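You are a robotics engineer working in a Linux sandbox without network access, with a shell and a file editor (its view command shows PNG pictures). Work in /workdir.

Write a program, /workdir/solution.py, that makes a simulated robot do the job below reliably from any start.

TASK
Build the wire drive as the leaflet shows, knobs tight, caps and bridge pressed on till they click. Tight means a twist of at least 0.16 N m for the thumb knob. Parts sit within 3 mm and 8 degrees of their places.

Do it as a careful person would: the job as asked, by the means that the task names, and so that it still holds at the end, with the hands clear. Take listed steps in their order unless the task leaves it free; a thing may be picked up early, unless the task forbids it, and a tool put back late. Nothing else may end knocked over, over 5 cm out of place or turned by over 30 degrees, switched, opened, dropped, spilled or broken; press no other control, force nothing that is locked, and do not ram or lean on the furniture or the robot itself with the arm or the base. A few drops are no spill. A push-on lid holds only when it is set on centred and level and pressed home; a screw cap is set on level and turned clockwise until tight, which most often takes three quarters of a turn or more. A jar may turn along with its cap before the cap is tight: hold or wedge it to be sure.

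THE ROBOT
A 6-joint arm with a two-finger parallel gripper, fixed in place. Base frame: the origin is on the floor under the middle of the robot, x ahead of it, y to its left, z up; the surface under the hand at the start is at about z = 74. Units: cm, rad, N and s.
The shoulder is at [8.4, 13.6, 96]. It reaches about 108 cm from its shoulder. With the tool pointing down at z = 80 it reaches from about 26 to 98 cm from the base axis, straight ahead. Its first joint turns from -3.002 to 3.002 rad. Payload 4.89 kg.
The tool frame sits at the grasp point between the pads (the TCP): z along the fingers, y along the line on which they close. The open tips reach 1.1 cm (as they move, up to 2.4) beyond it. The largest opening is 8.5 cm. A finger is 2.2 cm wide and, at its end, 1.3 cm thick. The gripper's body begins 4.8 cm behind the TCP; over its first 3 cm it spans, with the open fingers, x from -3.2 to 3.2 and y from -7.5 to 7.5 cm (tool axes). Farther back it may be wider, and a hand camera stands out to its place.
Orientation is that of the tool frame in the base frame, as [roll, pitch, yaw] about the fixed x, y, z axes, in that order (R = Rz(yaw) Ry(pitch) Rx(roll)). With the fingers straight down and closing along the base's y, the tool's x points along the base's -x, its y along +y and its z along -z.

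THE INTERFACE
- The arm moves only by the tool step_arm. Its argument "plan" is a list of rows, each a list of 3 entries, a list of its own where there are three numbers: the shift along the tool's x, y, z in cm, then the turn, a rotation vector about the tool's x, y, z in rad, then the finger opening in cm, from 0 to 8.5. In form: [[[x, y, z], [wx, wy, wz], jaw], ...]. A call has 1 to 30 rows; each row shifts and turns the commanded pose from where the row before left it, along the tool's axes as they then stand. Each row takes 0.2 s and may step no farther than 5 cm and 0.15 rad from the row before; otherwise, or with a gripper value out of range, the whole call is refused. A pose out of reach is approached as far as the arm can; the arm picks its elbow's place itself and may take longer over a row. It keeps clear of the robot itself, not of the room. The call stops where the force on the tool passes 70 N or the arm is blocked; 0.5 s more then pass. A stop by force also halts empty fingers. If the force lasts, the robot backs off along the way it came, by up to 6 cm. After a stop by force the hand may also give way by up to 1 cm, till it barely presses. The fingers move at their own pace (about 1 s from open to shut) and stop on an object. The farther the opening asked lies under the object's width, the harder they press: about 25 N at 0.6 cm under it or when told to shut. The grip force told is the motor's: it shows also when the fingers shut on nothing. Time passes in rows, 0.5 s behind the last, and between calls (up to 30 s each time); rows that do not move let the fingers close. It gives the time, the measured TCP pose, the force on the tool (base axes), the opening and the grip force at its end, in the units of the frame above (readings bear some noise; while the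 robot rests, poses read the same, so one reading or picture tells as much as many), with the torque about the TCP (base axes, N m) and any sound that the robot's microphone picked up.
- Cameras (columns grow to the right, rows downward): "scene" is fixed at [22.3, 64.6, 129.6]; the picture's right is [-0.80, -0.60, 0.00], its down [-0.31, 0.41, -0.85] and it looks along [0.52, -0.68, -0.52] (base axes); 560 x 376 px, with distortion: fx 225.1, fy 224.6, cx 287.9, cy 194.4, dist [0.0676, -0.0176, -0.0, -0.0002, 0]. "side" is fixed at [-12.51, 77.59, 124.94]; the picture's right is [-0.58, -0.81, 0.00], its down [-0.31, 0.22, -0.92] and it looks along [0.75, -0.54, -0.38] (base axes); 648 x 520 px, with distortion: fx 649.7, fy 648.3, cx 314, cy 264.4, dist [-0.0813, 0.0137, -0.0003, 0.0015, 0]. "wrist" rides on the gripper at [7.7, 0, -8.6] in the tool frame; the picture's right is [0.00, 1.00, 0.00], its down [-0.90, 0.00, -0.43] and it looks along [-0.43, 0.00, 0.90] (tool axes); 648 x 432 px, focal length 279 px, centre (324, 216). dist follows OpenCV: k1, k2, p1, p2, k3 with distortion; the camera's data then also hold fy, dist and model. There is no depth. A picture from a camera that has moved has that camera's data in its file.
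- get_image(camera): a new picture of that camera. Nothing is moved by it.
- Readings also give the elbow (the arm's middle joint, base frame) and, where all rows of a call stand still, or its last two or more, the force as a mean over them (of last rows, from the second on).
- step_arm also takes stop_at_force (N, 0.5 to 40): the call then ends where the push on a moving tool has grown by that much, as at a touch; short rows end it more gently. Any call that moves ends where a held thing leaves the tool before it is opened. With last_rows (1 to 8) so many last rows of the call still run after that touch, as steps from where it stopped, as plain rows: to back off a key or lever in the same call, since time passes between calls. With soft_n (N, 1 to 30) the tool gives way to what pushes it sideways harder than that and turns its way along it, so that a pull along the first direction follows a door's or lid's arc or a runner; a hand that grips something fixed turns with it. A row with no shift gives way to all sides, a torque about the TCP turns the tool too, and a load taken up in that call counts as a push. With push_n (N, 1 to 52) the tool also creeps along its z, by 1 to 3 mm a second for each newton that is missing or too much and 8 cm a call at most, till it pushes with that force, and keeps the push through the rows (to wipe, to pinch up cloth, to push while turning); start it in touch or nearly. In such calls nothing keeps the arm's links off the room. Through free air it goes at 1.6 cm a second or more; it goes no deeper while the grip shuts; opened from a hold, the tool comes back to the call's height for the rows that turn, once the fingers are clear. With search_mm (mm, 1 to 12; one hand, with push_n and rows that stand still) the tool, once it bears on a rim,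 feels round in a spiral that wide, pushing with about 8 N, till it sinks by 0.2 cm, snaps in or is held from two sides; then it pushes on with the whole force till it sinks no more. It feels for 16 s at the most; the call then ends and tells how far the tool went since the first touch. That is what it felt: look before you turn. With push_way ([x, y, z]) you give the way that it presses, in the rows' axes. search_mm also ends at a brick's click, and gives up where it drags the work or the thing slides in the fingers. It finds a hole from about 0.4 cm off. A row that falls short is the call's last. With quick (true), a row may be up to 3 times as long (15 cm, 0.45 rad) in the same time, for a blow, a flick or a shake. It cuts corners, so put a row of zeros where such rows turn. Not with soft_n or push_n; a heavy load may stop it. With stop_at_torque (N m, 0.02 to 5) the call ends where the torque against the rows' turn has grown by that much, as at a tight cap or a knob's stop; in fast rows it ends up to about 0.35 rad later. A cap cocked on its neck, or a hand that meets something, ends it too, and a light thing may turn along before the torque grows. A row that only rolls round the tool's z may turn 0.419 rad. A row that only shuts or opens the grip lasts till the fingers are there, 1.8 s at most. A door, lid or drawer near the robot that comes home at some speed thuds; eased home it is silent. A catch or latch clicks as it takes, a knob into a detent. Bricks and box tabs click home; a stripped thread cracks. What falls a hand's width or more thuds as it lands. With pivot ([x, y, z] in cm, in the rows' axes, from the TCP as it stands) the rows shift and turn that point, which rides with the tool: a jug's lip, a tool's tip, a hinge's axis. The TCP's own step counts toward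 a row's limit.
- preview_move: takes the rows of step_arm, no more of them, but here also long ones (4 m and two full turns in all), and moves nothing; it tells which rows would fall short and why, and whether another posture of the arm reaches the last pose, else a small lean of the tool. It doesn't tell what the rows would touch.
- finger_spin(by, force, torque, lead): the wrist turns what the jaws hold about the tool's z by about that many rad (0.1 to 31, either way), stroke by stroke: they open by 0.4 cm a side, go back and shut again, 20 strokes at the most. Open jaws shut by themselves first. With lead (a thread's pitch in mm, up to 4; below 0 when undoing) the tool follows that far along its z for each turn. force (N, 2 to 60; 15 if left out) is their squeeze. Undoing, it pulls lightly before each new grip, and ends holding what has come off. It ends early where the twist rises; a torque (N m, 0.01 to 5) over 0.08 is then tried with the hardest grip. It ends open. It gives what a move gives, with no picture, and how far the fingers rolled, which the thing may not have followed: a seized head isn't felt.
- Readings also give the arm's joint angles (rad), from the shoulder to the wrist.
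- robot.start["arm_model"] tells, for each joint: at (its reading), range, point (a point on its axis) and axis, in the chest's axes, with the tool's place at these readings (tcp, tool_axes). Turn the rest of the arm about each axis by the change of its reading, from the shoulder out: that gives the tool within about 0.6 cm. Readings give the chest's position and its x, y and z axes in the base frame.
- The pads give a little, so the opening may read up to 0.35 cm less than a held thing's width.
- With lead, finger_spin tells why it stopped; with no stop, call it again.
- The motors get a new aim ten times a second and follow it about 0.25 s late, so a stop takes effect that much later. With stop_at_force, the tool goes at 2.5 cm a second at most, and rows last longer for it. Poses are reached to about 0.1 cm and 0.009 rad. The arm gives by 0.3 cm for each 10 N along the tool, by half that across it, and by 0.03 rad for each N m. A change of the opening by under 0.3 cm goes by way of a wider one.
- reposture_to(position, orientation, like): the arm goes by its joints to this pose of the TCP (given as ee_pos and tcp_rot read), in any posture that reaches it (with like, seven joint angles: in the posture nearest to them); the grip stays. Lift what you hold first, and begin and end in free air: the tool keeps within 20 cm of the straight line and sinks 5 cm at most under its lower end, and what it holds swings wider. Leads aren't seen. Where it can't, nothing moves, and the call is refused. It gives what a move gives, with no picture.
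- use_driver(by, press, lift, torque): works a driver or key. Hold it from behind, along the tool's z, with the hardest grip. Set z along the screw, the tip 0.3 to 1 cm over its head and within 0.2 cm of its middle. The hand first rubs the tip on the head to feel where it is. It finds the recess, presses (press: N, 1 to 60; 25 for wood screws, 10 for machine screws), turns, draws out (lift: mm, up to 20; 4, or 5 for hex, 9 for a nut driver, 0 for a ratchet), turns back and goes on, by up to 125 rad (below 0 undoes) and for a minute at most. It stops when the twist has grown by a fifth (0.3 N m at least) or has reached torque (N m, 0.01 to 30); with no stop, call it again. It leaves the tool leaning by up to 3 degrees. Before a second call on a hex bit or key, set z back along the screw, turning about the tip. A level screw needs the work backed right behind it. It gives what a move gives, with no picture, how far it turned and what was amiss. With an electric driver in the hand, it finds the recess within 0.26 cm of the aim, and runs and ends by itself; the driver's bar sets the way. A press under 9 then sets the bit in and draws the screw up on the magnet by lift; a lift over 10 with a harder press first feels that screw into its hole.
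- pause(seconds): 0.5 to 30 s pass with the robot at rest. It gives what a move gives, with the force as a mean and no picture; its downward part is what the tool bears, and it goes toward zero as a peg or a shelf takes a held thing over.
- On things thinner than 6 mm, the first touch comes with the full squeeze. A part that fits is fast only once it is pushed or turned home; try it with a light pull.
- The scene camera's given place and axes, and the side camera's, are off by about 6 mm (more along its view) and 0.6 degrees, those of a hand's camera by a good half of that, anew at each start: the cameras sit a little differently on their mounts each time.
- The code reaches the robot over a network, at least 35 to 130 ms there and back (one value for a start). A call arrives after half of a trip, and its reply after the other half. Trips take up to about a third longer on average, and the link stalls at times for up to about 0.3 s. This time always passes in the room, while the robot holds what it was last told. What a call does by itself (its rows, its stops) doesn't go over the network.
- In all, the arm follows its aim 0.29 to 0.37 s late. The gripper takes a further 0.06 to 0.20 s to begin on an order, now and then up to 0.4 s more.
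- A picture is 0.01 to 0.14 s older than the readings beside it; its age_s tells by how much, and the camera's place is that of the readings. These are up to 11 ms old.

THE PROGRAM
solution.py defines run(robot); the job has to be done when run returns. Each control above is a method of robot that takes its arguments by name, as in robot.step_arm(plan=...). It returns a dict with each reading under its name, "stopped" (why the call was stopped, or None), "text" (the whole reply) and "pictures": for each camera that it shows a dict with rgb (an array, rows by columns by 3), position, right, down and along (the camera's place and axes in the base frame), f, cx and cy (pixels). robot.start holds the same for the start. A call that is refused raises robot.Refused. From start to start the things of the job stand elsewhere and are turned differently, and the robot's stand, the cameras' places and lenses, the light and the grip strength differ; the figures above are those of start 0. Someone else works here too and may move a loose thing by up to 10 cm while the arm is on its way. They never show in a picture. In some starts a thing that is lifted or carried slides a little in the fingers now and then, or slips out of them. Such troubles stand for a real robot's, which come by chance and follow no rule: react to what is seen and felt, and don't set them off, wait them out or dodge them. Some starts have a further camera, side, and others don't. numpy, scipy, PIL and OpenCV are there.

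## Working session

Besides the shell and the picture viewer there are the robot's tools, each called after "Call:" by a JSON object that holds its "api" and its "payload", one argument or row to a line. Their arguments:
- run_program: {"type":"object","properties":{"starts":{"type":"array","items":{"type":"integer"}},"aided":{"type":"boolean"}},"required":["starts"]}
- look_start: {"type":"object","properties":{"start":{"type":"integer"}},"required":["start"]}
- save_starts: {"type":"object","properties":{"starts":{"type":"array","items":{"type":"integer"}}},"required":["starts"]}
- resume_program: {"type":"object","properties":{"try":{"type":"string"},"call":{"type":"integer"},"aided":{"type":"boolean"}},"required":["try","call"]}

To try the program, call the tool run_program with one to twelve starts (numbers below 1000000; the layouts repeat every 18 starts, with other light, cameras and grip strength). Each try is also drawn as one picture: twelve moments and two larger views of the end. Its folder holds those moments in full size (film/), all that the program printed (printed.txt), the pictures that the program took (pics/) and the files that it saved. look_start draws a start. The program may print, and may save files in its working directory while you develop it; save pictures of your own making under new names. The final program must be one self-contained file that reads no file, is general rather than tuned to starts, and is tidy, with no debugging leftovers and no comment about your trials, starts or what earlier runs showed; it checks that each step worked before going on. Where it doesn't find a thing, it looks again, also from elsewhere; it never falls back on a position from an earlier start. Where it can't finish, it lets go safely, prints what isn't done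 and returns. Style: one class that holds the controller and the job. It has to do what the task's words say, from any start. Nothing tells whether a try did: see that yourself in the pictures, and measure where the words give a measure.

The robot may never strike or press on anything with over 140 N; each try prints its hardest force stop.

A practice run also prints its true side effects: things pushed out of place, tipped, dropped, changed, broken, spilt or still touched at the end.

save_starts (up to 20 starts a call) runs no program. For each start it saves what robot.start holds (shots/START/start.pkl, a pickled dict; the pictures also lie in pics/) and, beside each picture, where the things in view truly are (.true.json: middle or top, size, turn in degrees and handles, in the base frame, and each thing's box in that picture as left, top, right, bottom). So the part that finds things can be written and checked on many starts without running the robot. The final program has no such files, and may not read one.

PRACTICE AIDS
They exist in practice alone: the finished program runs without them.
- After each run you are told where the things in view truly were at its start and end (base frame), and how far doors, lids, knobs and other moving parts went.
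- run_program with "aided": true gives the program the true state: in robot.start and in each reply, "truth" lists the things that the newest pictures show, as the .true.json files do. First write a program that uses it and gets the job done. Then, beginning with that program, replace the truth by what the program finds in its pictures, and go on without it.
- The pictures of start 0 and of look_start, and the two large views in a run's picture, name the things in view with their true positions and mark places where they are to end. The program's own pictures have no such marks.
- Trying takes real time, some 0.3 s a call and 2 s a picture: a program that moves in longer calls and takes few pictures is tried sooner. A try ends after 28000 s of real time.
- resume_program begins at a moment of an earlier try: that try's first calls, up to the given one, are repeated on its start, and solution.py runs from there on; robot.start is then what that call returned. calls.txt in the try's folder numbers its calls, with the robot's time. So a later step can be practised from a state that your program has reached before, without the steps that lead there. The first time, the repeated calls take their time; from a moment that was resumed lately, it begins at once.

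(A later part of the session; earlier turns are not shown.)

View /workdir/a.png

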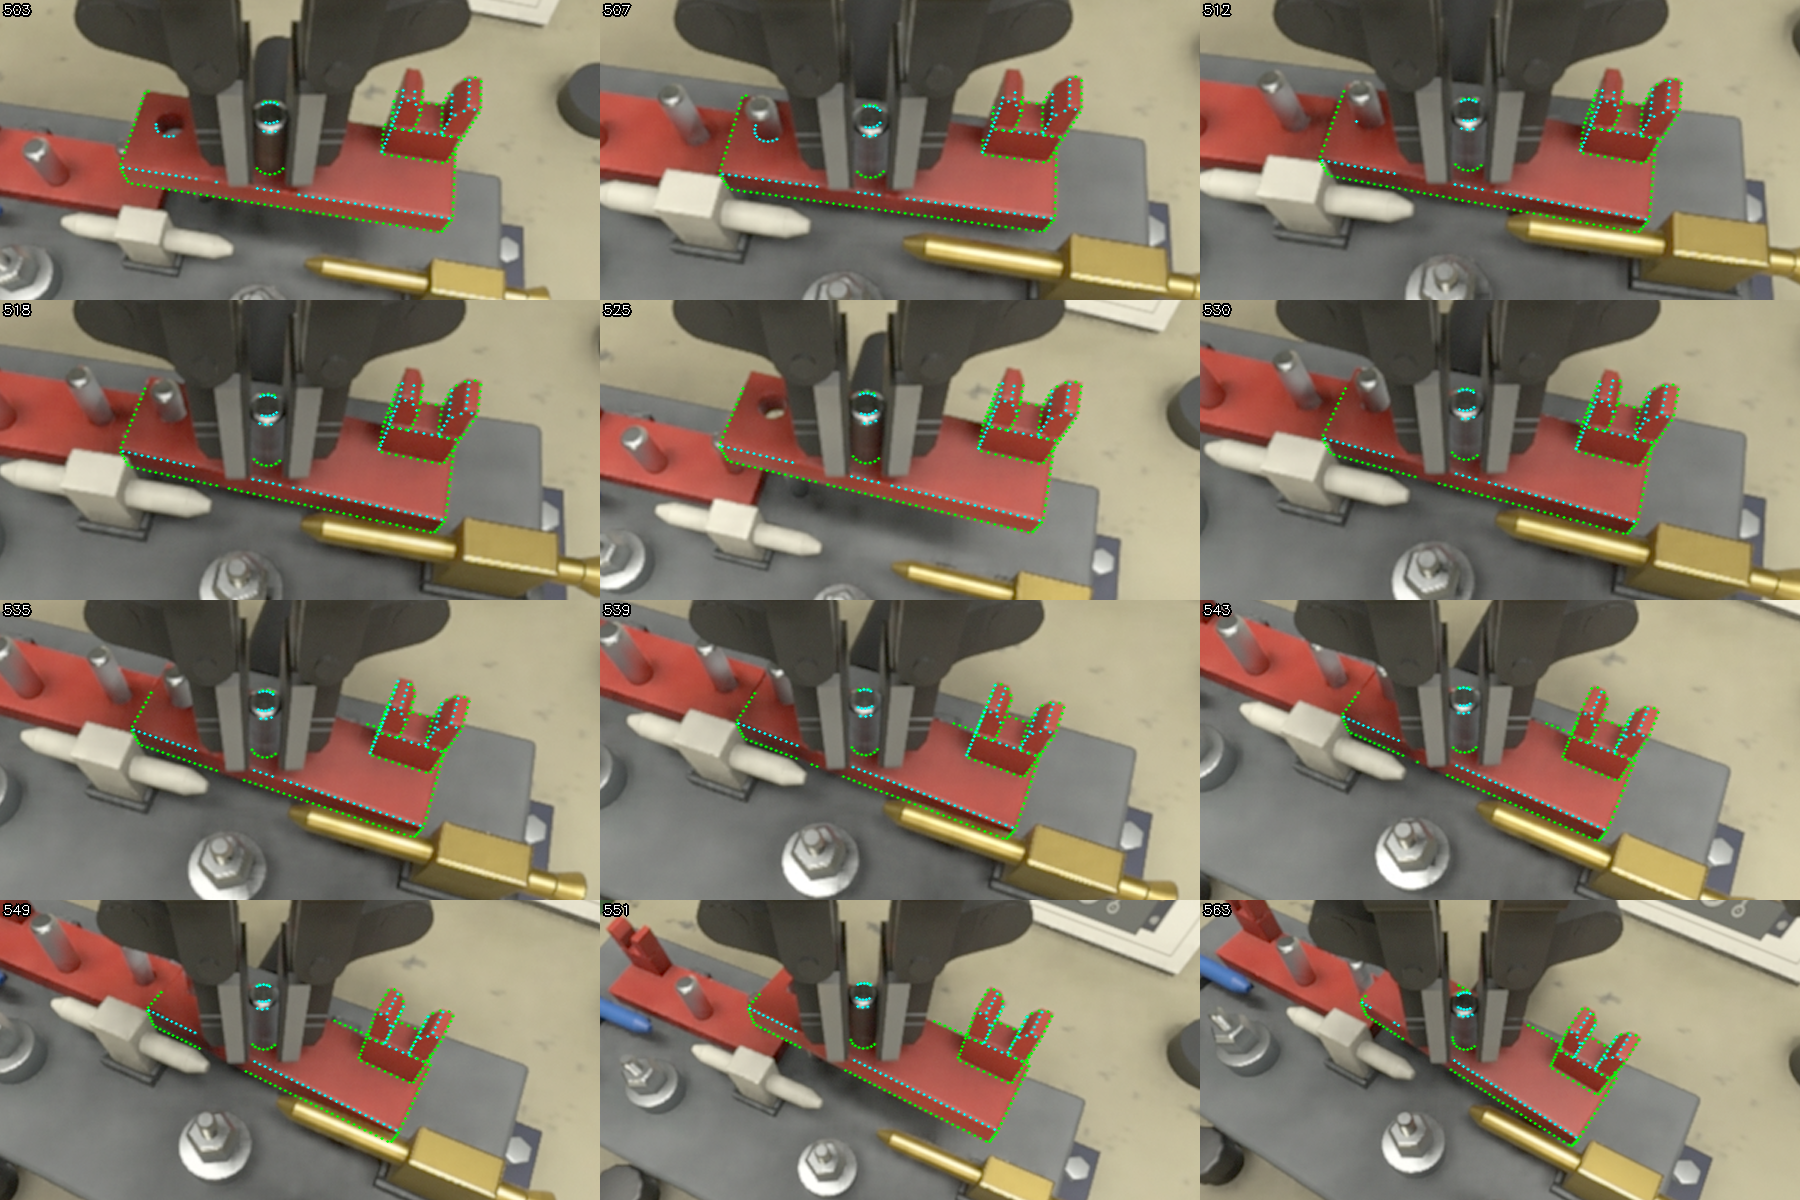

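```bash
cd /workdir/dev; ls; wc -l p*.py tail*.py; cat p6_mount.py
```

```text
base0.py
base1.py
cal0.py
core.py
dbg.py
ed.py
ev.sh
geo.py
hold.py
ld.py
mk.sh
mkresume.py
o1.txt
o2.txt
p1_geom.py
p2_find.py
p2b_fallen.py
p3_motion.py
p4_look.py
p5_pick.py
p6_mount.py
p8_run.py
st.py
t1.py
t10.py
t11.py
t2.py
t3.py
t4.py
t5.py
t6.py
t7.py
t8.py
t9.py
tail_arm.py
tail_drop.py
tail_fall.py
tail_log.py
tail_resume.py
tail_survey.py
tail_tumble.py
tail_x1.py
tail_x2.py
tail_x3.py
truth.py
tv.sh
u1.py
u2.py
u3.py
u4.py
u5.py
u6.py
u7.py
u8.py
u9.py
v1.py
v2.py
v3.py
v4.py
v5.py
v6.py
v7.py
w1.py
w2.py
w3.py
w4.py
w5.py
w6.py
w7.py
w8.py
w9.py
x1.py
x2.py
x3.py
y1.py
y2.py
y3.py
y4.py
y5.py
y6.py
y7.py
y8.py
y9.py
    521 p1_geom.py
    291 p2_find.py
     97 p2b_fallen.py
    159 p3_motion.py
    236 p4_look.py
    231 p5_pick.py
    199 p6_mount.py
      4 p8_run.py
     20 tail_arm.py
     22 tail_drop.py
     15 tail_fall.py
     98 tail_log.py
     10 tail_resume.py
      2 tail_survey.py
     33 tail_tumble.py
     83 tail_x1.py
     24 tail_x2.py
      9 tail_x3.py
   2054 total

    # ------------------------------------------------------------ mounting

    def check_hold(self):
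        """Measures how far the part has slid down in the fingers; False if it no longer sits as it was taken."""
        held, view = self.held, self.picture()
        about, supposed = backed(view.hand, 0.6 - finger_reach(self.opening)), view.hand @ held.frame
        yaw = 0 if held.flat or held.kind.symmetry == ROUND else 0.02
        tilt = 0.06 if held.kind.radius > 3 else 0
        slid = sweep([view], held.shape, raised(supposed, -0.4), (0, 0, 0.6, 0, tilt, 0), about=about, count=17)
        fits = [refine([view], held.shape, supposed, (0.005, 0.01, 0.01, 0, 0, yaw), about=about),
                refine([view], held.shape, slid, (0.005, 0.01, 0.3, 0, tilt / 6, yaw), about=about)]
        marks = [agreement([view], held.shape, fit) for fit in fits]
        held.frame = inverse(view.hand) @ fits[int(marks[1] > marks[0] + 0.17)]
        return max(marks) > 0.45

    def check_arm_hold(self):
        """The same for a red arm, which can also turn about the pin by which it is held."""
        held, view, others = self.held, self.picture(), self.fixtures()
        about, supposed = backed(view.hand, 0.6 - finger_reach(self.opening)), view.hand @ held.frame
        frame = sweep([view], held.kind, raised(supposed, -0.4), (0, 0, 0.6, 0, 0.06, 0.15), others, about, 17)
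        frame = refine([view], held.kind, frame, (0.05, 0.01, 0.3, 0, 0.02, 0.05), others, about, supposed)
        held.frame = inverse(view.hand) @ frame
        return agreement([view], held.kind, frame, others) > 0.72 * self.clarity

    def height(self, seat):
        """How high the held part stands over its seat."""
        return (inverse(seat.frame) @ self.hand @ self.held.frame)[2, 3]

    def is_down(self, seat):
        return self.clicked and seat.kind in SNAPPING or self.height(seat) < seat.depth + 0.17

    def descend(self, seat, force):
        stop = seat.depth if seat.kind is PRESSURE_ROLL else seat.depth - 0.4
        self.move(raised(self.aim, stop - self.height(seat)), stride=0.13, stop_at_force=force)

    def ease_down(self, seat):
        """Shifts the hand so that the held part no longer binds sideways, and lowers it further."""
        force = np.array(self.send(self.still(2))["ft_force"])
        self.move(shifted(self.aim, np.clip(force, -8, 8) * (0.02, 0.02, 0)))
        self.descend(seat, 9)

    def twist(self, seat, way):
        """Turns the held part about its own z under a light push, till it sinks or its far end has gone a way.

        The pivot is put beyond the part's axis to make up for the give of the arm.
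        """
        top, turn = self.height(seat), self.held.frame[:3, 2] * np.sign(way) * 0.033 / seat.kind.radius
        for _ in range(round(abs(way) / 0.1)):
            self.read(self.robot.step_arm(plan=[[[0, 0, 0], turn.tolist(), self.jaw]] * 3, push_n=3.5,
                                          pivot=(self.held.frame[:3, 3] * (1.9, 1.9, 1)).tolist()))
            self.aim = self.hand.copy()
            if self.height(seat) < top - 0.16:
                return True
        return False

    def lower(self, seat):
        """Lowers the held part onto its seat, feeling for the way where it meets a rim; True once it is down."""
        self.servo(raised(seat.frame @ inverse(self.held.frame), seat.entry + 0.25), 0.05)
        self.descend(seat, 8)
        if not self.is_down(seat) and self.height(seat) > seat.entry - 0.25:
            self.send(self.still(3), push_n=8, search_mm=3)
        if not self.is_down(seat) and self.height(seat) < seat.entry + 0.2:
            self.ease_down(seat)
            if seat.kind.symmetry < ROUND and seat.kind not in SNAPPING:
                for way in (0.4, -0.8, 0.8):
                    if not self.is_down(seat) and self.twist(seat, way):
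                        self.ease_down(seat)
        return self.is_down(seat) or seat.kind in SNAPPING and self.height(seat) < seat.entry - 0.25

    def lower_arm(self, seat):
        """Lowers a red arm onto its pivot and between its stops; True once it is down.

        Feeling for the way would swing it against a guide. So it is lifted off what it meets and measured anew.
        """
        height = seat.entry + 0.25
        for turn in np.sign(seat.place[0, 3]) * np.array((0, 0.005, -0.01, 0.02, -0.02)):
            self.servo(raised(seat.frame @ pose(turn=turn) @ inverse(self.held.frame), height), 0.05)
            self.descend(seat, 8)
            if self.height(seat) > 0.7:
                self.send(self.still(2), push_n=7)
                self.ease_down(seat)
            if self.is_down(seat):
                return True
            height = self.height(seat) + 0.4
            self.move(raised(self.aim, 0.4), stride=0.2, rest=1)
            if not self.check_arm_hold():
                break
        return False

    def insert(self, seat):
        check, lower = (self.check_arm_hold, self.lower_arm) if seat.kind in RED_ARMS else (self.check_hold, self.lower)
        self.clicked = False
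        self.travel(raised(seat.frame @ inverse(self.held.frame), seat.entry + 1.5))
        for _ in range(2):
            if not check():
                break
            if lower(seat):
                return
            self.move(raised(self.aim, seat.entry + 1 - self.height(seat)), stride=0.6, rest=1)
        raise Trouble(f"the {seat.kind.name} did not go onto its seat")

    def press_home(self, seat):
        for force in (10, 14, 18):
            if self.clicked:
                return
            self.send(self.still(5), push_n=force)
        if not self.clicked:
            raise Trouble(f"the {seat.kind.name} did not click")

    def screw_tight(self, seat):
        """Turns the knob till it is tight, and tells by how many radians the fingers rolled."""
        place, self.held, rolled = apply(seat.frame, (0, 0, inverse(self.held.frame)[2, 3] + 0.4)), None, 0
        for _ in range(5):
            self.read(self.robot.finger_spin(by=20, force=15, torque=KNOB_TWIST, lead=1))
            self.aim, self.jaw = self.hand.copy(), seat.width + 1.2
            rolled += self.reply["fingers rolled"]
            if "twist" in (self.reply["stopped"] or ""):
                return rolled
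            if self.opening < seat.width - 0.6:
                self.lose(KNOB, place, "left its stud")
            self.servo(hand_pose(place, yaw_and_lean(self.hand)[0]), 0.08)
        raise Trouble("the thumb knob did not come tight")

    def inspect(self, seat, views):
        """Checks in pictures, and in doubt from close by, that a part is on its seat. Else it is to be taken again."""
        kind, others = seat.kind, self.things()
        lean = 0.12 if kind.radius > 4.5 else 0
        frame = sweep(views, kind, raised(seat.frame, 0.4), (0, 0, 0.7, 0, lean, lean), others, seat.frame, 13)
        frame = refine(views, kind, frame, (0.03, 0.03, 0.3, 0.02, max(lean, 0.02), lean), others, seat.frame)
        if is_home(seat, frame) and agreement(views, kind, frame, others) > 0.74 * self.clarity:
            return
        part = self.pin_down(kind, [seat.frame, frame])
        if part is None:
            self.lose(kind, seat.frame[:3, 3], "is not on its seat")
        if not is_home(seat, part.frame):
            self.loose.append(part)
            raise Trouble(f"the {kind.name} is not down on its seat")

    def confirm(self, seat, views):
        """Inspects a mounted part, and opens its step again if it is not on its seat."""
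        self.mounted.remove(seat)
        if self.attempt(self.inspect, seat, views):
            self.mounted.append(seat)
        return seat in self.mounted

    def confirm_guides(self, views):
        """The guides only stand in shallow pockets, and later steps can knock them out."""
        return all([self.confirm(seat, views) for seat in self.mounted[:] if seat.kind in GUIDES])

    def mount_part(self, seat):
        """One step of the leaflet. A click or a long run of the thread proves it; else the camera has to."""
        self.fetch(seat)
        self.insert(seat)
        if seat.kind is KNOB:
            proven = self.screw_tight(seat) > 28
            self.move(backed(self.aim, 3), stride=1)
        else:
            if seat.kind in SNAPPING:
                self.press_home(seat)
            proven = seat.kind in SNAPPING
            self.release()
        self.move(backed(self.aim, 2.5), rest=1)
        self.mounted.append(seat)
        self.used_grips = []
        views = self.look_at_work()
        if (proven or self.confirm(seat, views)) & self.confirm_guides(views):
            self.work_views = views

    def recover(self, seat):
        """Comes clear of the work and puts down what the hand still holds."""
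        if self.held:
            self.move(raised(self.aim, 4), stride=1)
            level = self.hand @ self.held.frame
            rest = self.held.kind.rests[0] if level[2, 2] > 0.95 else lying(self.held.kind, level)
            self.set_down(seat, rest, rest)
            self.confirm_guides(self.look_at_work())
        else:
            self.move(backed(self.aim, 4), stride=1)

    def attempt(self, step, *arguments):
        """Runs a step and tells whether it worked."""
        try:
            step(*arguments)
        except (Trouble, self.robot.Refused) as trouble:
            print(trouble)
            return False
        return True

    def build(self):
        surveyed = any(self.attempt(self.survey) for _ in range(2))
        while surveyed and self.open_seats() and self.open_seats()[0].tries < 8:
            seat = self.open_seats()[0]
            seat.tries += 1
            if not self.attempt(self.mount_part, seat):
                self.attempt(self.recover, seat)
        self.attempt(self.move, raised(self.over(self.aim), 6))
        left = [seat.kind.name for seat in self.open_seats()]
        print("Not mounted: " + ", ".join(left) if left else "The wire drive is built.")
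```

```bash
cd /workdir/dev; cat p3_motion.py; cat tail_arm.py; cat tail_log.py; cat y9.py
```

```text
CRUISE = 9.0
CLOSE = 28.0
STAND_OFF = 6.0
KNOB_TWIST = 0.22
ALL_ROUND = (-2.1, 0, 2.1)


class Trouble(Exception):
    """A step that did not work out."""


class WireDriveBuilder:
    """The arm's controller and the job."""

    def __init__(self, robot):
        self.robot = robot
        self.clicked = False
        self.read(robot.start)
        self.aim = self.hand.copy()
        self.jaw = 8.5
        self.mount = np.eye(4)
        self.bench = 74.0
        self.measure_arm(robot.start)
        self.tone = None
        self.clarity = None
        self.housing = None
        self.leaflet = None
        self.seats = seats()
        self.ground = None
        self.work_views = []
        self.loose = []
        self.mounted = []
        self.upset = []
        self.used_grips = []
        self.held = None
        self.lost_at = None
        self.searches = 0

    # ------------------------------------------------------------ the arm

    def measure_arm(self, start):
        """Takes the link lengths from the arm's model."""
        arm = start["arm_model"]
        points, across = np.array(arm["point"]), np.array(arm["axis"][1])
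        along_tool = np.array(arm["axis"][6])
        wrist = points[6] + along_tool * ((points[5] - points[6]) @ along_tool)

        def link(a, b):
            return np.linalg.norm(b - a - across * ((b - a) @ across))

        self.arm = Record(base=points[0] + start["chest position"], offset=(wrist - points[0]) @ across,
                          plane=(points[4] - points[0]) @ across, upper=link(points[1], points[3]),
                          fore=link(points[3], points[4]), wrist=link(points[4], wrist),
                          hand=np.linalg.norm(arm["tcp"] - wrist))

    def posture(self, hand):
        """The arm's first and last joint, its spare reach and the places of its wrist for a pose of the tool."""
        arm, along = self.arm, hand[:3, 2]
        wrist = hand[:3, 3] - arm.hand * along
        x, y, _ = wrist - arm.base
        swing = np.arctan2(y, x) - np.arcsin(min(1, arm.offset / np.hypot(x, y)))
        across = np.array([-np.sin(swing), np.cos(swing), 0])
        ahead = unit(np.cross(along, across))
        knee = wrist - arm.wrist * ahead
        stretch = np.linalg.norm(knee - arm.offset * across - arm.base)
        roll = np.arctan2(np.cross(-ahead, hand[:3, 0]) @ along, -ahead @ hand[:3, 0])
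        return Record(swing=swing, roll=roll, spare=min(arm.upper + arm.fore - stretch, stretch - 14),
                      joints=np.array([wrist - 9 * -along, wrist, knee, knee - (arm.offset - arm.plane) * across]))

    def reachable(self, hand, spare=1.0):
        posture = self.posture(hand)
        return posture.spare > spare and abs(posture.roll) < 2.85

    def read(self, reply):
        self.reply = reply
        self.hand = pose(reply["ee_pos"], Rotation.from_euler("xyz", reply["tcp_rot"]).as_rotvec())
        self.opening = reply["width"]
        self.clicked |= "snap" in reply["text"]
        return reply

    def send(self, rows, **options):
        """Runs rows and keeps track of the commanded pose, which the arm only approaches."""
        for first in range(0, len(rows), 30):
            self.read(self.robot.step_arm(plan=rows[first:first + 30], **options))
            if self.reply["stopped"]:
                break
        for shift, turn, _ in rows:
            self.aim = self.aim @ pose(shift, turn)
        astray = rotvec(self.hand @ inverse(self.aim))
        self.aim = pose(turn=astray * (0.3 if np.linalg.norm(astray) < 0.009 else 1)) @ self.aim
        self.aim[:3, 3] = self.hand[:3, 3]
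        if self.held and (self.opening < self.held.width - 0.45 or "left the tool" in (self.reply["stopped"] or "")):
            self.lose(self.held.kind, self.hand[:3, 3], "slipped out of the fingers")
        return self.reply

    def lose(self, kind, place, what):
        """Notes that a part now lies somewhere near a place, any way up."""
        self.held, self.lost_at = None, place
        self.upset.append(kind)
        raise Trouble(f"the {kind.name} {what}")

    def coordinates(self, hand):
        """Place, yaw and lean, with the yaw unwound to suit the last joint's range."""
        yaw, lean = yaw_and_lean(hand)
        posture = self.posture(hand)
        near = posture.swing - posture.roll
        return np.r_[hand[:3, 3], near + wrap(yaw - near), lean]

    def rows_through(self, goals, stride):
        rows, last, here = [], self.aim, self.coordinates(self.aim)
        for goal in goals:
            there = self.coordinates(goal)
            way = there - here
            count = int(max(np.linalg.norm(way[:3]) / stride, (abs(way[3]) + np.linalg.norm(way[4:])) / 0.14)) + 1
            for step in range(1, count + 1):
                point = here + way * step / count
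                hand = hand_pose(point[:3], point[3], point[4:])
                change = inverse(last) @ hand
                rows.append([change[:3, 3].tolist(), rotvec(change).tolist(), self.jaw])
                last = hand
            here = there
        return rows

    def still(self, count):
        return [[[0, 0, 0], [0, 0, 0], self.jaw]] * count

    def move(self, *goals, jaw=None, stride=4.8, rest=0, **options):
        if jaw is not None:
            self.jaw = float(np.clip(jaw, 0, 8.5))
        return self.send(self.rows_through(goals, stride) + self.still(rest), **options)

    def servo(self, goal, tolerance, tries=5):
        """Corrects the pose until it is within a tolerance sideways."""
        for _ in range(tries):
            off = inverse(goal) @ self.hand
            if np.hypot(*off[:2, 3]) < tolerance and abs(off[2, 3]) < 0.12 and np.linalg.norm(rotvec(off)) < 0.007:
                break
            self.move(goal, stop_at_force=12)

    def picture(self):
        return make_view(self.robot.get_image(camera="wrist")["pictures"]["wrist"], self.mount, self.opening)

    def viewpoint(self, target, distance, yaw, lean=(0, 0), aside=0.0):
        """The pose of the tool that shows a target above the fingers, or aside of that and so at a slant."""
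        hand = hand_pose((0, 0, 0), yaw, lean)
        return shifted(hand, np.array(target) - apply(hand @ CAMERA, distance * unit(np.array([aside, -0.24, 1]))))

    def survey_poses(self, turn):
        """Poses in three arcs round the shoulder from which the camera sees all that is within reach."""
        poses = []
        for radius, lean, bearings in ((46, -0.25, (-0.4, 0.25, 0.9)), (60, 0.0, (0.95, 0.5, 0.05, -0.4)),
                                       (76, 0.2, (-0.45, -0.1, 0.25, 0.6, 0.9))):
            for bearing in np.add(bearings, turn):
                out = np.array([np.cos(bearing), np.sin(bearing)])
                place = np.r_[self.arm.base[:2] + radius * out, self.bench + 33]
                poses.append(hand_pose(place, bearing, lean * out[::-1] * (1, -1)))
        return poses
def MAIN(b):
    rng=np.random.default_rng(int(abs(b.robot.start['pictures']['wrist']['rgb'].sum()))%100000)
    b.survey()
    def go(seat):
        for _ in range(4):
            if seat in b.mounted: break
            if not b.attempt(b.mount_part,seat): b.attempt(b.recover,seat)
    for s in b.seats[:3]: go(s)
    for seat in b.seats[7:9]:
        b.cur=seat; b.fetch(seat); true=seat.frame.copy()
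        for k in range(NREP):
            err=(0,0,0) if k<NREP//2 else rng.normal(0,(0.05,0.05,0.012))
            seat.frame=true@pose((err[0],err[1],0),float(err[2])); log('REP',k,np.array(err)*(1,1,10))
            ok=b.attempt(b.insert,seat); seat.frame=true
            if not b.held: b.fetch(seat); continue
            if k==NREP-1 and ok: break
            b.move(raised(b.aim,4.2-b.height(seat)),stride=0.6)
            b.travel(shifted(b.over(b.aim),(-rng.uniform(2,8),rng.uniform(-5,5),0)))
        b.release(); b.move(backed(b.aim,2.5),rest=1); b.mounted.append(seat); v=b.look_at_work(); log(b.confirm(seat,v),b.confirm_guides(v))
NREP=16


# ======== development logging ========
import pickle, time, functools, traceback
np.set_printoptions(suppress=True, linewidth=250, precision=2)
LOG=open('log.txt','w'); DEPTH=[0]; B=[None]
def log(*a): print(' '*DEPTH[0]+' '.join(str(x) for x in a),file=LOG,flush=True)
def short(x):
    if isinstance(x,Record):
        if hasattr(x,'entry'): return f'<{x.kind.name} {x.place[0,3]:.1f}>'
        if hasattr(x,'kind'): return f'<{x.kind.name} {apply(x.frame,x.kind.middle).round(1)} up{x.frame[2,2]:.1f} m{getattr(x,"mark",0):.2f}>'
        if hasattr(x,'name'): return x.name
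        if hasattr(x,'picture'): return f'pic{x.picture.get("n")}'
        return '{'+' '.join(f'{k}={v:.2f}' for k,v in vars(x).items() if isinstance(v,float))+'}'
    if isinstance(x,(list,tuple)): return '['+' '.join(short(y) for y in x[:20])+']'
    if isinstance(x,np.ndarray): return str(x[:3,3].round(1) if x.ndim==2 else x.round(1))
    return f'{x:.2f}' if isinstance(x,float) else str(x)
class Link:
    def __init__(s,robot): s.r=robot; s.start=robot.start; s.n=0; s.truth=[]; s.Refused=robot.Refused
    def __getattr__(s,name):
        def call(**k):
            r=getattr(s.r,name)(**k); s.n+=1; b=B[0]
            if name=='get_image':
                s.truth=r.get('truth',[]); p=r['pictures'][k['camera']]; p['n']=s.n
                PICS[s.n]=dict(opening=b.opening,hand=b.hand,held=b.held and (b.held.kind.name,b.held.frame.copy()),truth=s.truth)
            elif 'pivot' in k: pass
            elif r.get('stopped') or 'heard' in r or 'out of reach' in r['text'] or set(k)-{'plan','stop_at_force'}:
                h=''
                if b.held and getattr(b,'cur',None):
                    hand=pose(r["ee_pos"],Rotation.from_euler("xyz",r["tcp_rot"]).as_rotvec()); h=(inverse(b.cur.frame)@hand@b.held.frame)[:3,3]
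                st=(r.get('stopped') or '')
                st='touch' if 'changed by as much' in st else st[:110]
                log('.',s.n,name,{a:v for a,v in k.items() if a!='plan'},h,'F',r['ft_force'],'w',r['width'],st,[l[:150] for l in r['text'].split('\n') if l.split(':')[0] not in ('time','ee_pos','tcp_rot','ft_force','wrist_torque','width','grip_force','joint angles','elbow','chest position','chest axes','stops so far','stopped','mean force') and not l.startswith(('joints allow','stopped in'))] or '')
            return r
        return call
PICS={}
def truth_of(b,kind,near):
    T=[t for t in b.robot.truth if t['name']==kind.name]
    return min(T,key=lambda t:np.linalg.norm(np.array(t['centre'])-near)) if T else None
def truth_off(b,kind,frame,ref):
    c=apply(frame,(kind.corners.min(0)+kind.corners.max(0))/2); t=truth_of(b,kind,c)
    if not t: return ''
    a=np.degrees(wrap(np.radians(t['yaw']+90*(kind is TENSIONER))-yaw_of(frame),2*PI/kind.symmetry))
    return f"TRUE{ref[:3,:3].T@(np.array(t['centre'])-c)} yaw{a if kind.symmetry<ROUND else 0:.0f} tilt{t['tilt']}"
_agreement=agreement; MARKS=[]
def agreement(*a,**k):
    MARKS.append(_agreement(*a,**k)); return MARKS[-1]
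SNAPS={}
def snap(b):
    d={k:v for k,v in vars(b).items() if k in 'aim jaw mount bench tone clarity housing leaflet ground lost_at searches used_grips'.split()}
    d['arm']=vars(b.arm); d['loose']=[{**vars(p),'kind':KINDS.index(p.kind)} for p in b.loose]
    d['work']=[v.picture['n'] for v in b.work_views]
    d['mounted']=[b.seats.index(x) for x in b.mounted]; d['upset']=[KINDS.index(k) for k in b.upset]
    SNAPS[b.robot.n]=pickle.dumps(d); pickle.dump(SNAPS,open('snaps.pkl','wb'))
def restore(b,d):
    vars(b).update(d); b.arm=Record(**d['arm']); b.loose=[Record(**{**p,'kind':KINDS[p['kind']]}) for p in d['loose']]
    b.mounted=[b.seats[i] for i in d['mounted']]; b.upset=[KINDS[i] for i in d['upset']]
    for x in b.seats: x.frame=b.housing@x.place
    b.work_views=[make_view(p,b.mount,0) for p in d['work']]
    if b.ground is None: b.ground=ConvexHull(np.vstack([b.obstacles()[:,:2],block((45,92),(-35,65),(0,))[:,:2]])).equations
    pickle.dump(dict(housing=b.housing,leaflet=b.leaflet,mount=b.mount,tone=b.tone),open('cal.pkl','wb'))
def wrapm(name):
    f=getattr(WireDriveBuilder,name)
    def g(b,*a,**k):
        if name=='mount_part': snap(b); b.cur=a[0]; log('#',b.robot.n,short(a),'t',b.reply['time'],'cpu',round(time.process_time()))
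        if name in('search','recover','examine','search_housing','nudge'): log(name,b.robot.n,short(a))
        if name=='set_down': log(name,'up',a[1][2,:3])
        before=list(b.loose); h0=b.held and b.held.frame.copy(); DEPTH[0]+=1
        try: r=f(b,*a,**k)
        except Trouble as e:
            if not hasattr(e,'told'): e.told=1; log('!!',b.robot.n,name,e,b.hand[:3,3],'t',b.reply['time'],b.reply['stopped'])
            raise
        finally: DEPTH[0]-=1
        if name=='study':
            new=[p for p in b.loose if p not in before]; gone=[p for p in before if p not in b.loose]
            same=[(p,q) for p in new for q in gone if p.kind is q.kind and np.linalg.norm(middle_of(p)-middle_of(q))<0.4]
            new=[p for p in new if all(p is not x for x,_ in same)]; gone=[p for p in gone if all(p is not x for _,x in same)]
            if new or gone: log('study',short(a[0][:1]),'+',short(new) if len(new)<8 else f'{len(new)} minmark {min(p.mark for p in new):.2f} odd '+str([(k.name,n) for k in KINDS if (n:=sum(p.kind is k for p in b.loose)-sum(x.kind is k for x in b.open_seats()))]),'-',short(gone))
        if name=='survey': log('housing',b.housing[:3,3],b.mount[:3,3],'clarity',round(b.clarity,2)); pickle.dump(dict(housing=b.housing,leaflet=b.leaflet,mount=b.mount,tone=b.tone),open('cal.pkl','wb'))
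        if name=='grasp': log('grasp t',b.reply['time'],short(a[0]),short(a[1]),'lean',np.linalg.norm(yaw_and_lean(b.hand)[1]).round(2),'' if a[1].rest is None else ('pinch',inverse(a[1].grip)[:3,:3].T[:,1].round(1),apply(a[1].grip,(0,0,finger_reach(a[1].width))).round(1)),'w',b.opening,b.reply['grip_force'],truth_off(b,a[0].kind,a[0].frame,b.hand))
        if name=='check_hold': log('hold',b.robot.n,r,np.array(MARKS[-2:]),(b.held.frame-h0)[:3,3],rotvec(b.held.frame@inverse(h0)),truth_off(b,b.held.kind,b.hand@b.held.frame,b.hand))
        if name=='check_arm_hold': log('armhold',b.robot.n,r,round(MARKS[-1],2),(b.held.frame-h0)[:3,3],rotvec(b.held.frame@inverse(h0))*10)
        if name=='examine': log('examined',[(short(p),p.frame[2,:3],truth_off(b,p.kind,p.frame,np.eye(4))) for p in b.loose if p not in before and p.examined])
        if name in('lower','lower_arm','twist','ease_down'): log(name,r,(inverse(b.cur.frame)@b.hand@b.held.frame)[:3,3],b.reply['ft_force'],'yaw',round(1000*yaw_of(inverse(b.cur.frame)@b.hand@b.held.frame)))
        if 0 and name in('lower','twist'): log(name,r,(inverse(a[0].frame)@b.hand@b.held.frame)[:3,3])
        if name=='inspect' and (a[0] is b.cur or MARKS[-1]<.8*b.clarity): log('inspect',short(a[0]),round(MARKS[-1],2),truth_off(b,a[0].kind,a[0].frame,b.housing))
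        if name=='pin_down': log('pin_down',b.robot.n,round(MARKS[-1],2),r and (short(r),apply(inverse(b.housing),middle_of(r)).round(1),np.degrees(np.arccos(min(1,r.frame[2,2]))).round(),truth_off(b,r.kind,r.frame,np.eye(4))))
        return r
    setattr(WireDriveBuilder,name,g)
for n in 'mount_part search set_down recover study survey grasp check_hold check_arm_hold lower_arm lower twist seating fetch insert press_home screw_tight examine inspect ease_down pin_down search_housing nudge'.split():
    if hasattr(WireDriveBuilder,n): wrapm(n)
def run(robot):
    b=WireDriveBuilder(Link(robot)); B[0]=b
    try: MAIN(b)
    except Exception: log(traceback.format_exc()); raise
    finally:
        log('END',len(b.mounted),'t',b.reply['time'],'cpu',round(time.process_time())); pickle.dump(PICS,open('pics.pkl','wb'))
def MAIN(b): b.build()
from ld import *
from core import *
from ld import run
import re,os,time,sys
S=seats(); R=run(sys.argv[1]); H=R.cal['housing']; ims=[]
for n in sorted(R.pics):
    held=R.pics[n]['held']
    if not held or 'red' not in held[0] or not int(sys.argv[2])<=n<=int(sys.argv[3]): continue
    kind=LEFT_ARM if 'left' in held[0] else RIGHT_ARM; side=-1 if kind is LEFT_ARM else 1
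    v=R.view(n); sup=v.hand@held[1]; about=backed(v.hand,0.6-finger_reach(1))
    others=[(HOUSING,H)]+[(s.kind,H@s.place) for s in S[:3]]
    fit=sweep([v],kind,raised(sup,-.4),(0,0,0.6,0,0.06,0.15),others,about,17)
    fit=refine([v],kind,fit,(0.2,0.1,0.3,0.03,0.05,0.05),others,about,sup)
    seat=H@pose((side*1.3,2.73,0)); d=inverse(seat)@fit; h=inverse(seat)@v.hand
    pin=(side*3.2,-.72,1.95)
    print(n,'hole',d[:3,3],'rot',rotvec(d)*[1,side,side],'pin',apply(d,pin)[:2]-pin[:2],'hand',apply(h,(0,0,finger_reach(1)-.6))[:2]-pin[:2],'hyaw',round(side*wrap(yaw_and_lean(v.hand)[0]),3),'lean',yaw_and_lean(v.hand)[1],'pin in hand',apply(inverse(v.hand)@fit,pin),f'{agreement([v],kind,fit,others):.2f}')
    ims.append(label(overlay(G,v,[(kind,fit)],size=(600,300),pad=40),str(n)))
sheet(ims[:12],3)
```

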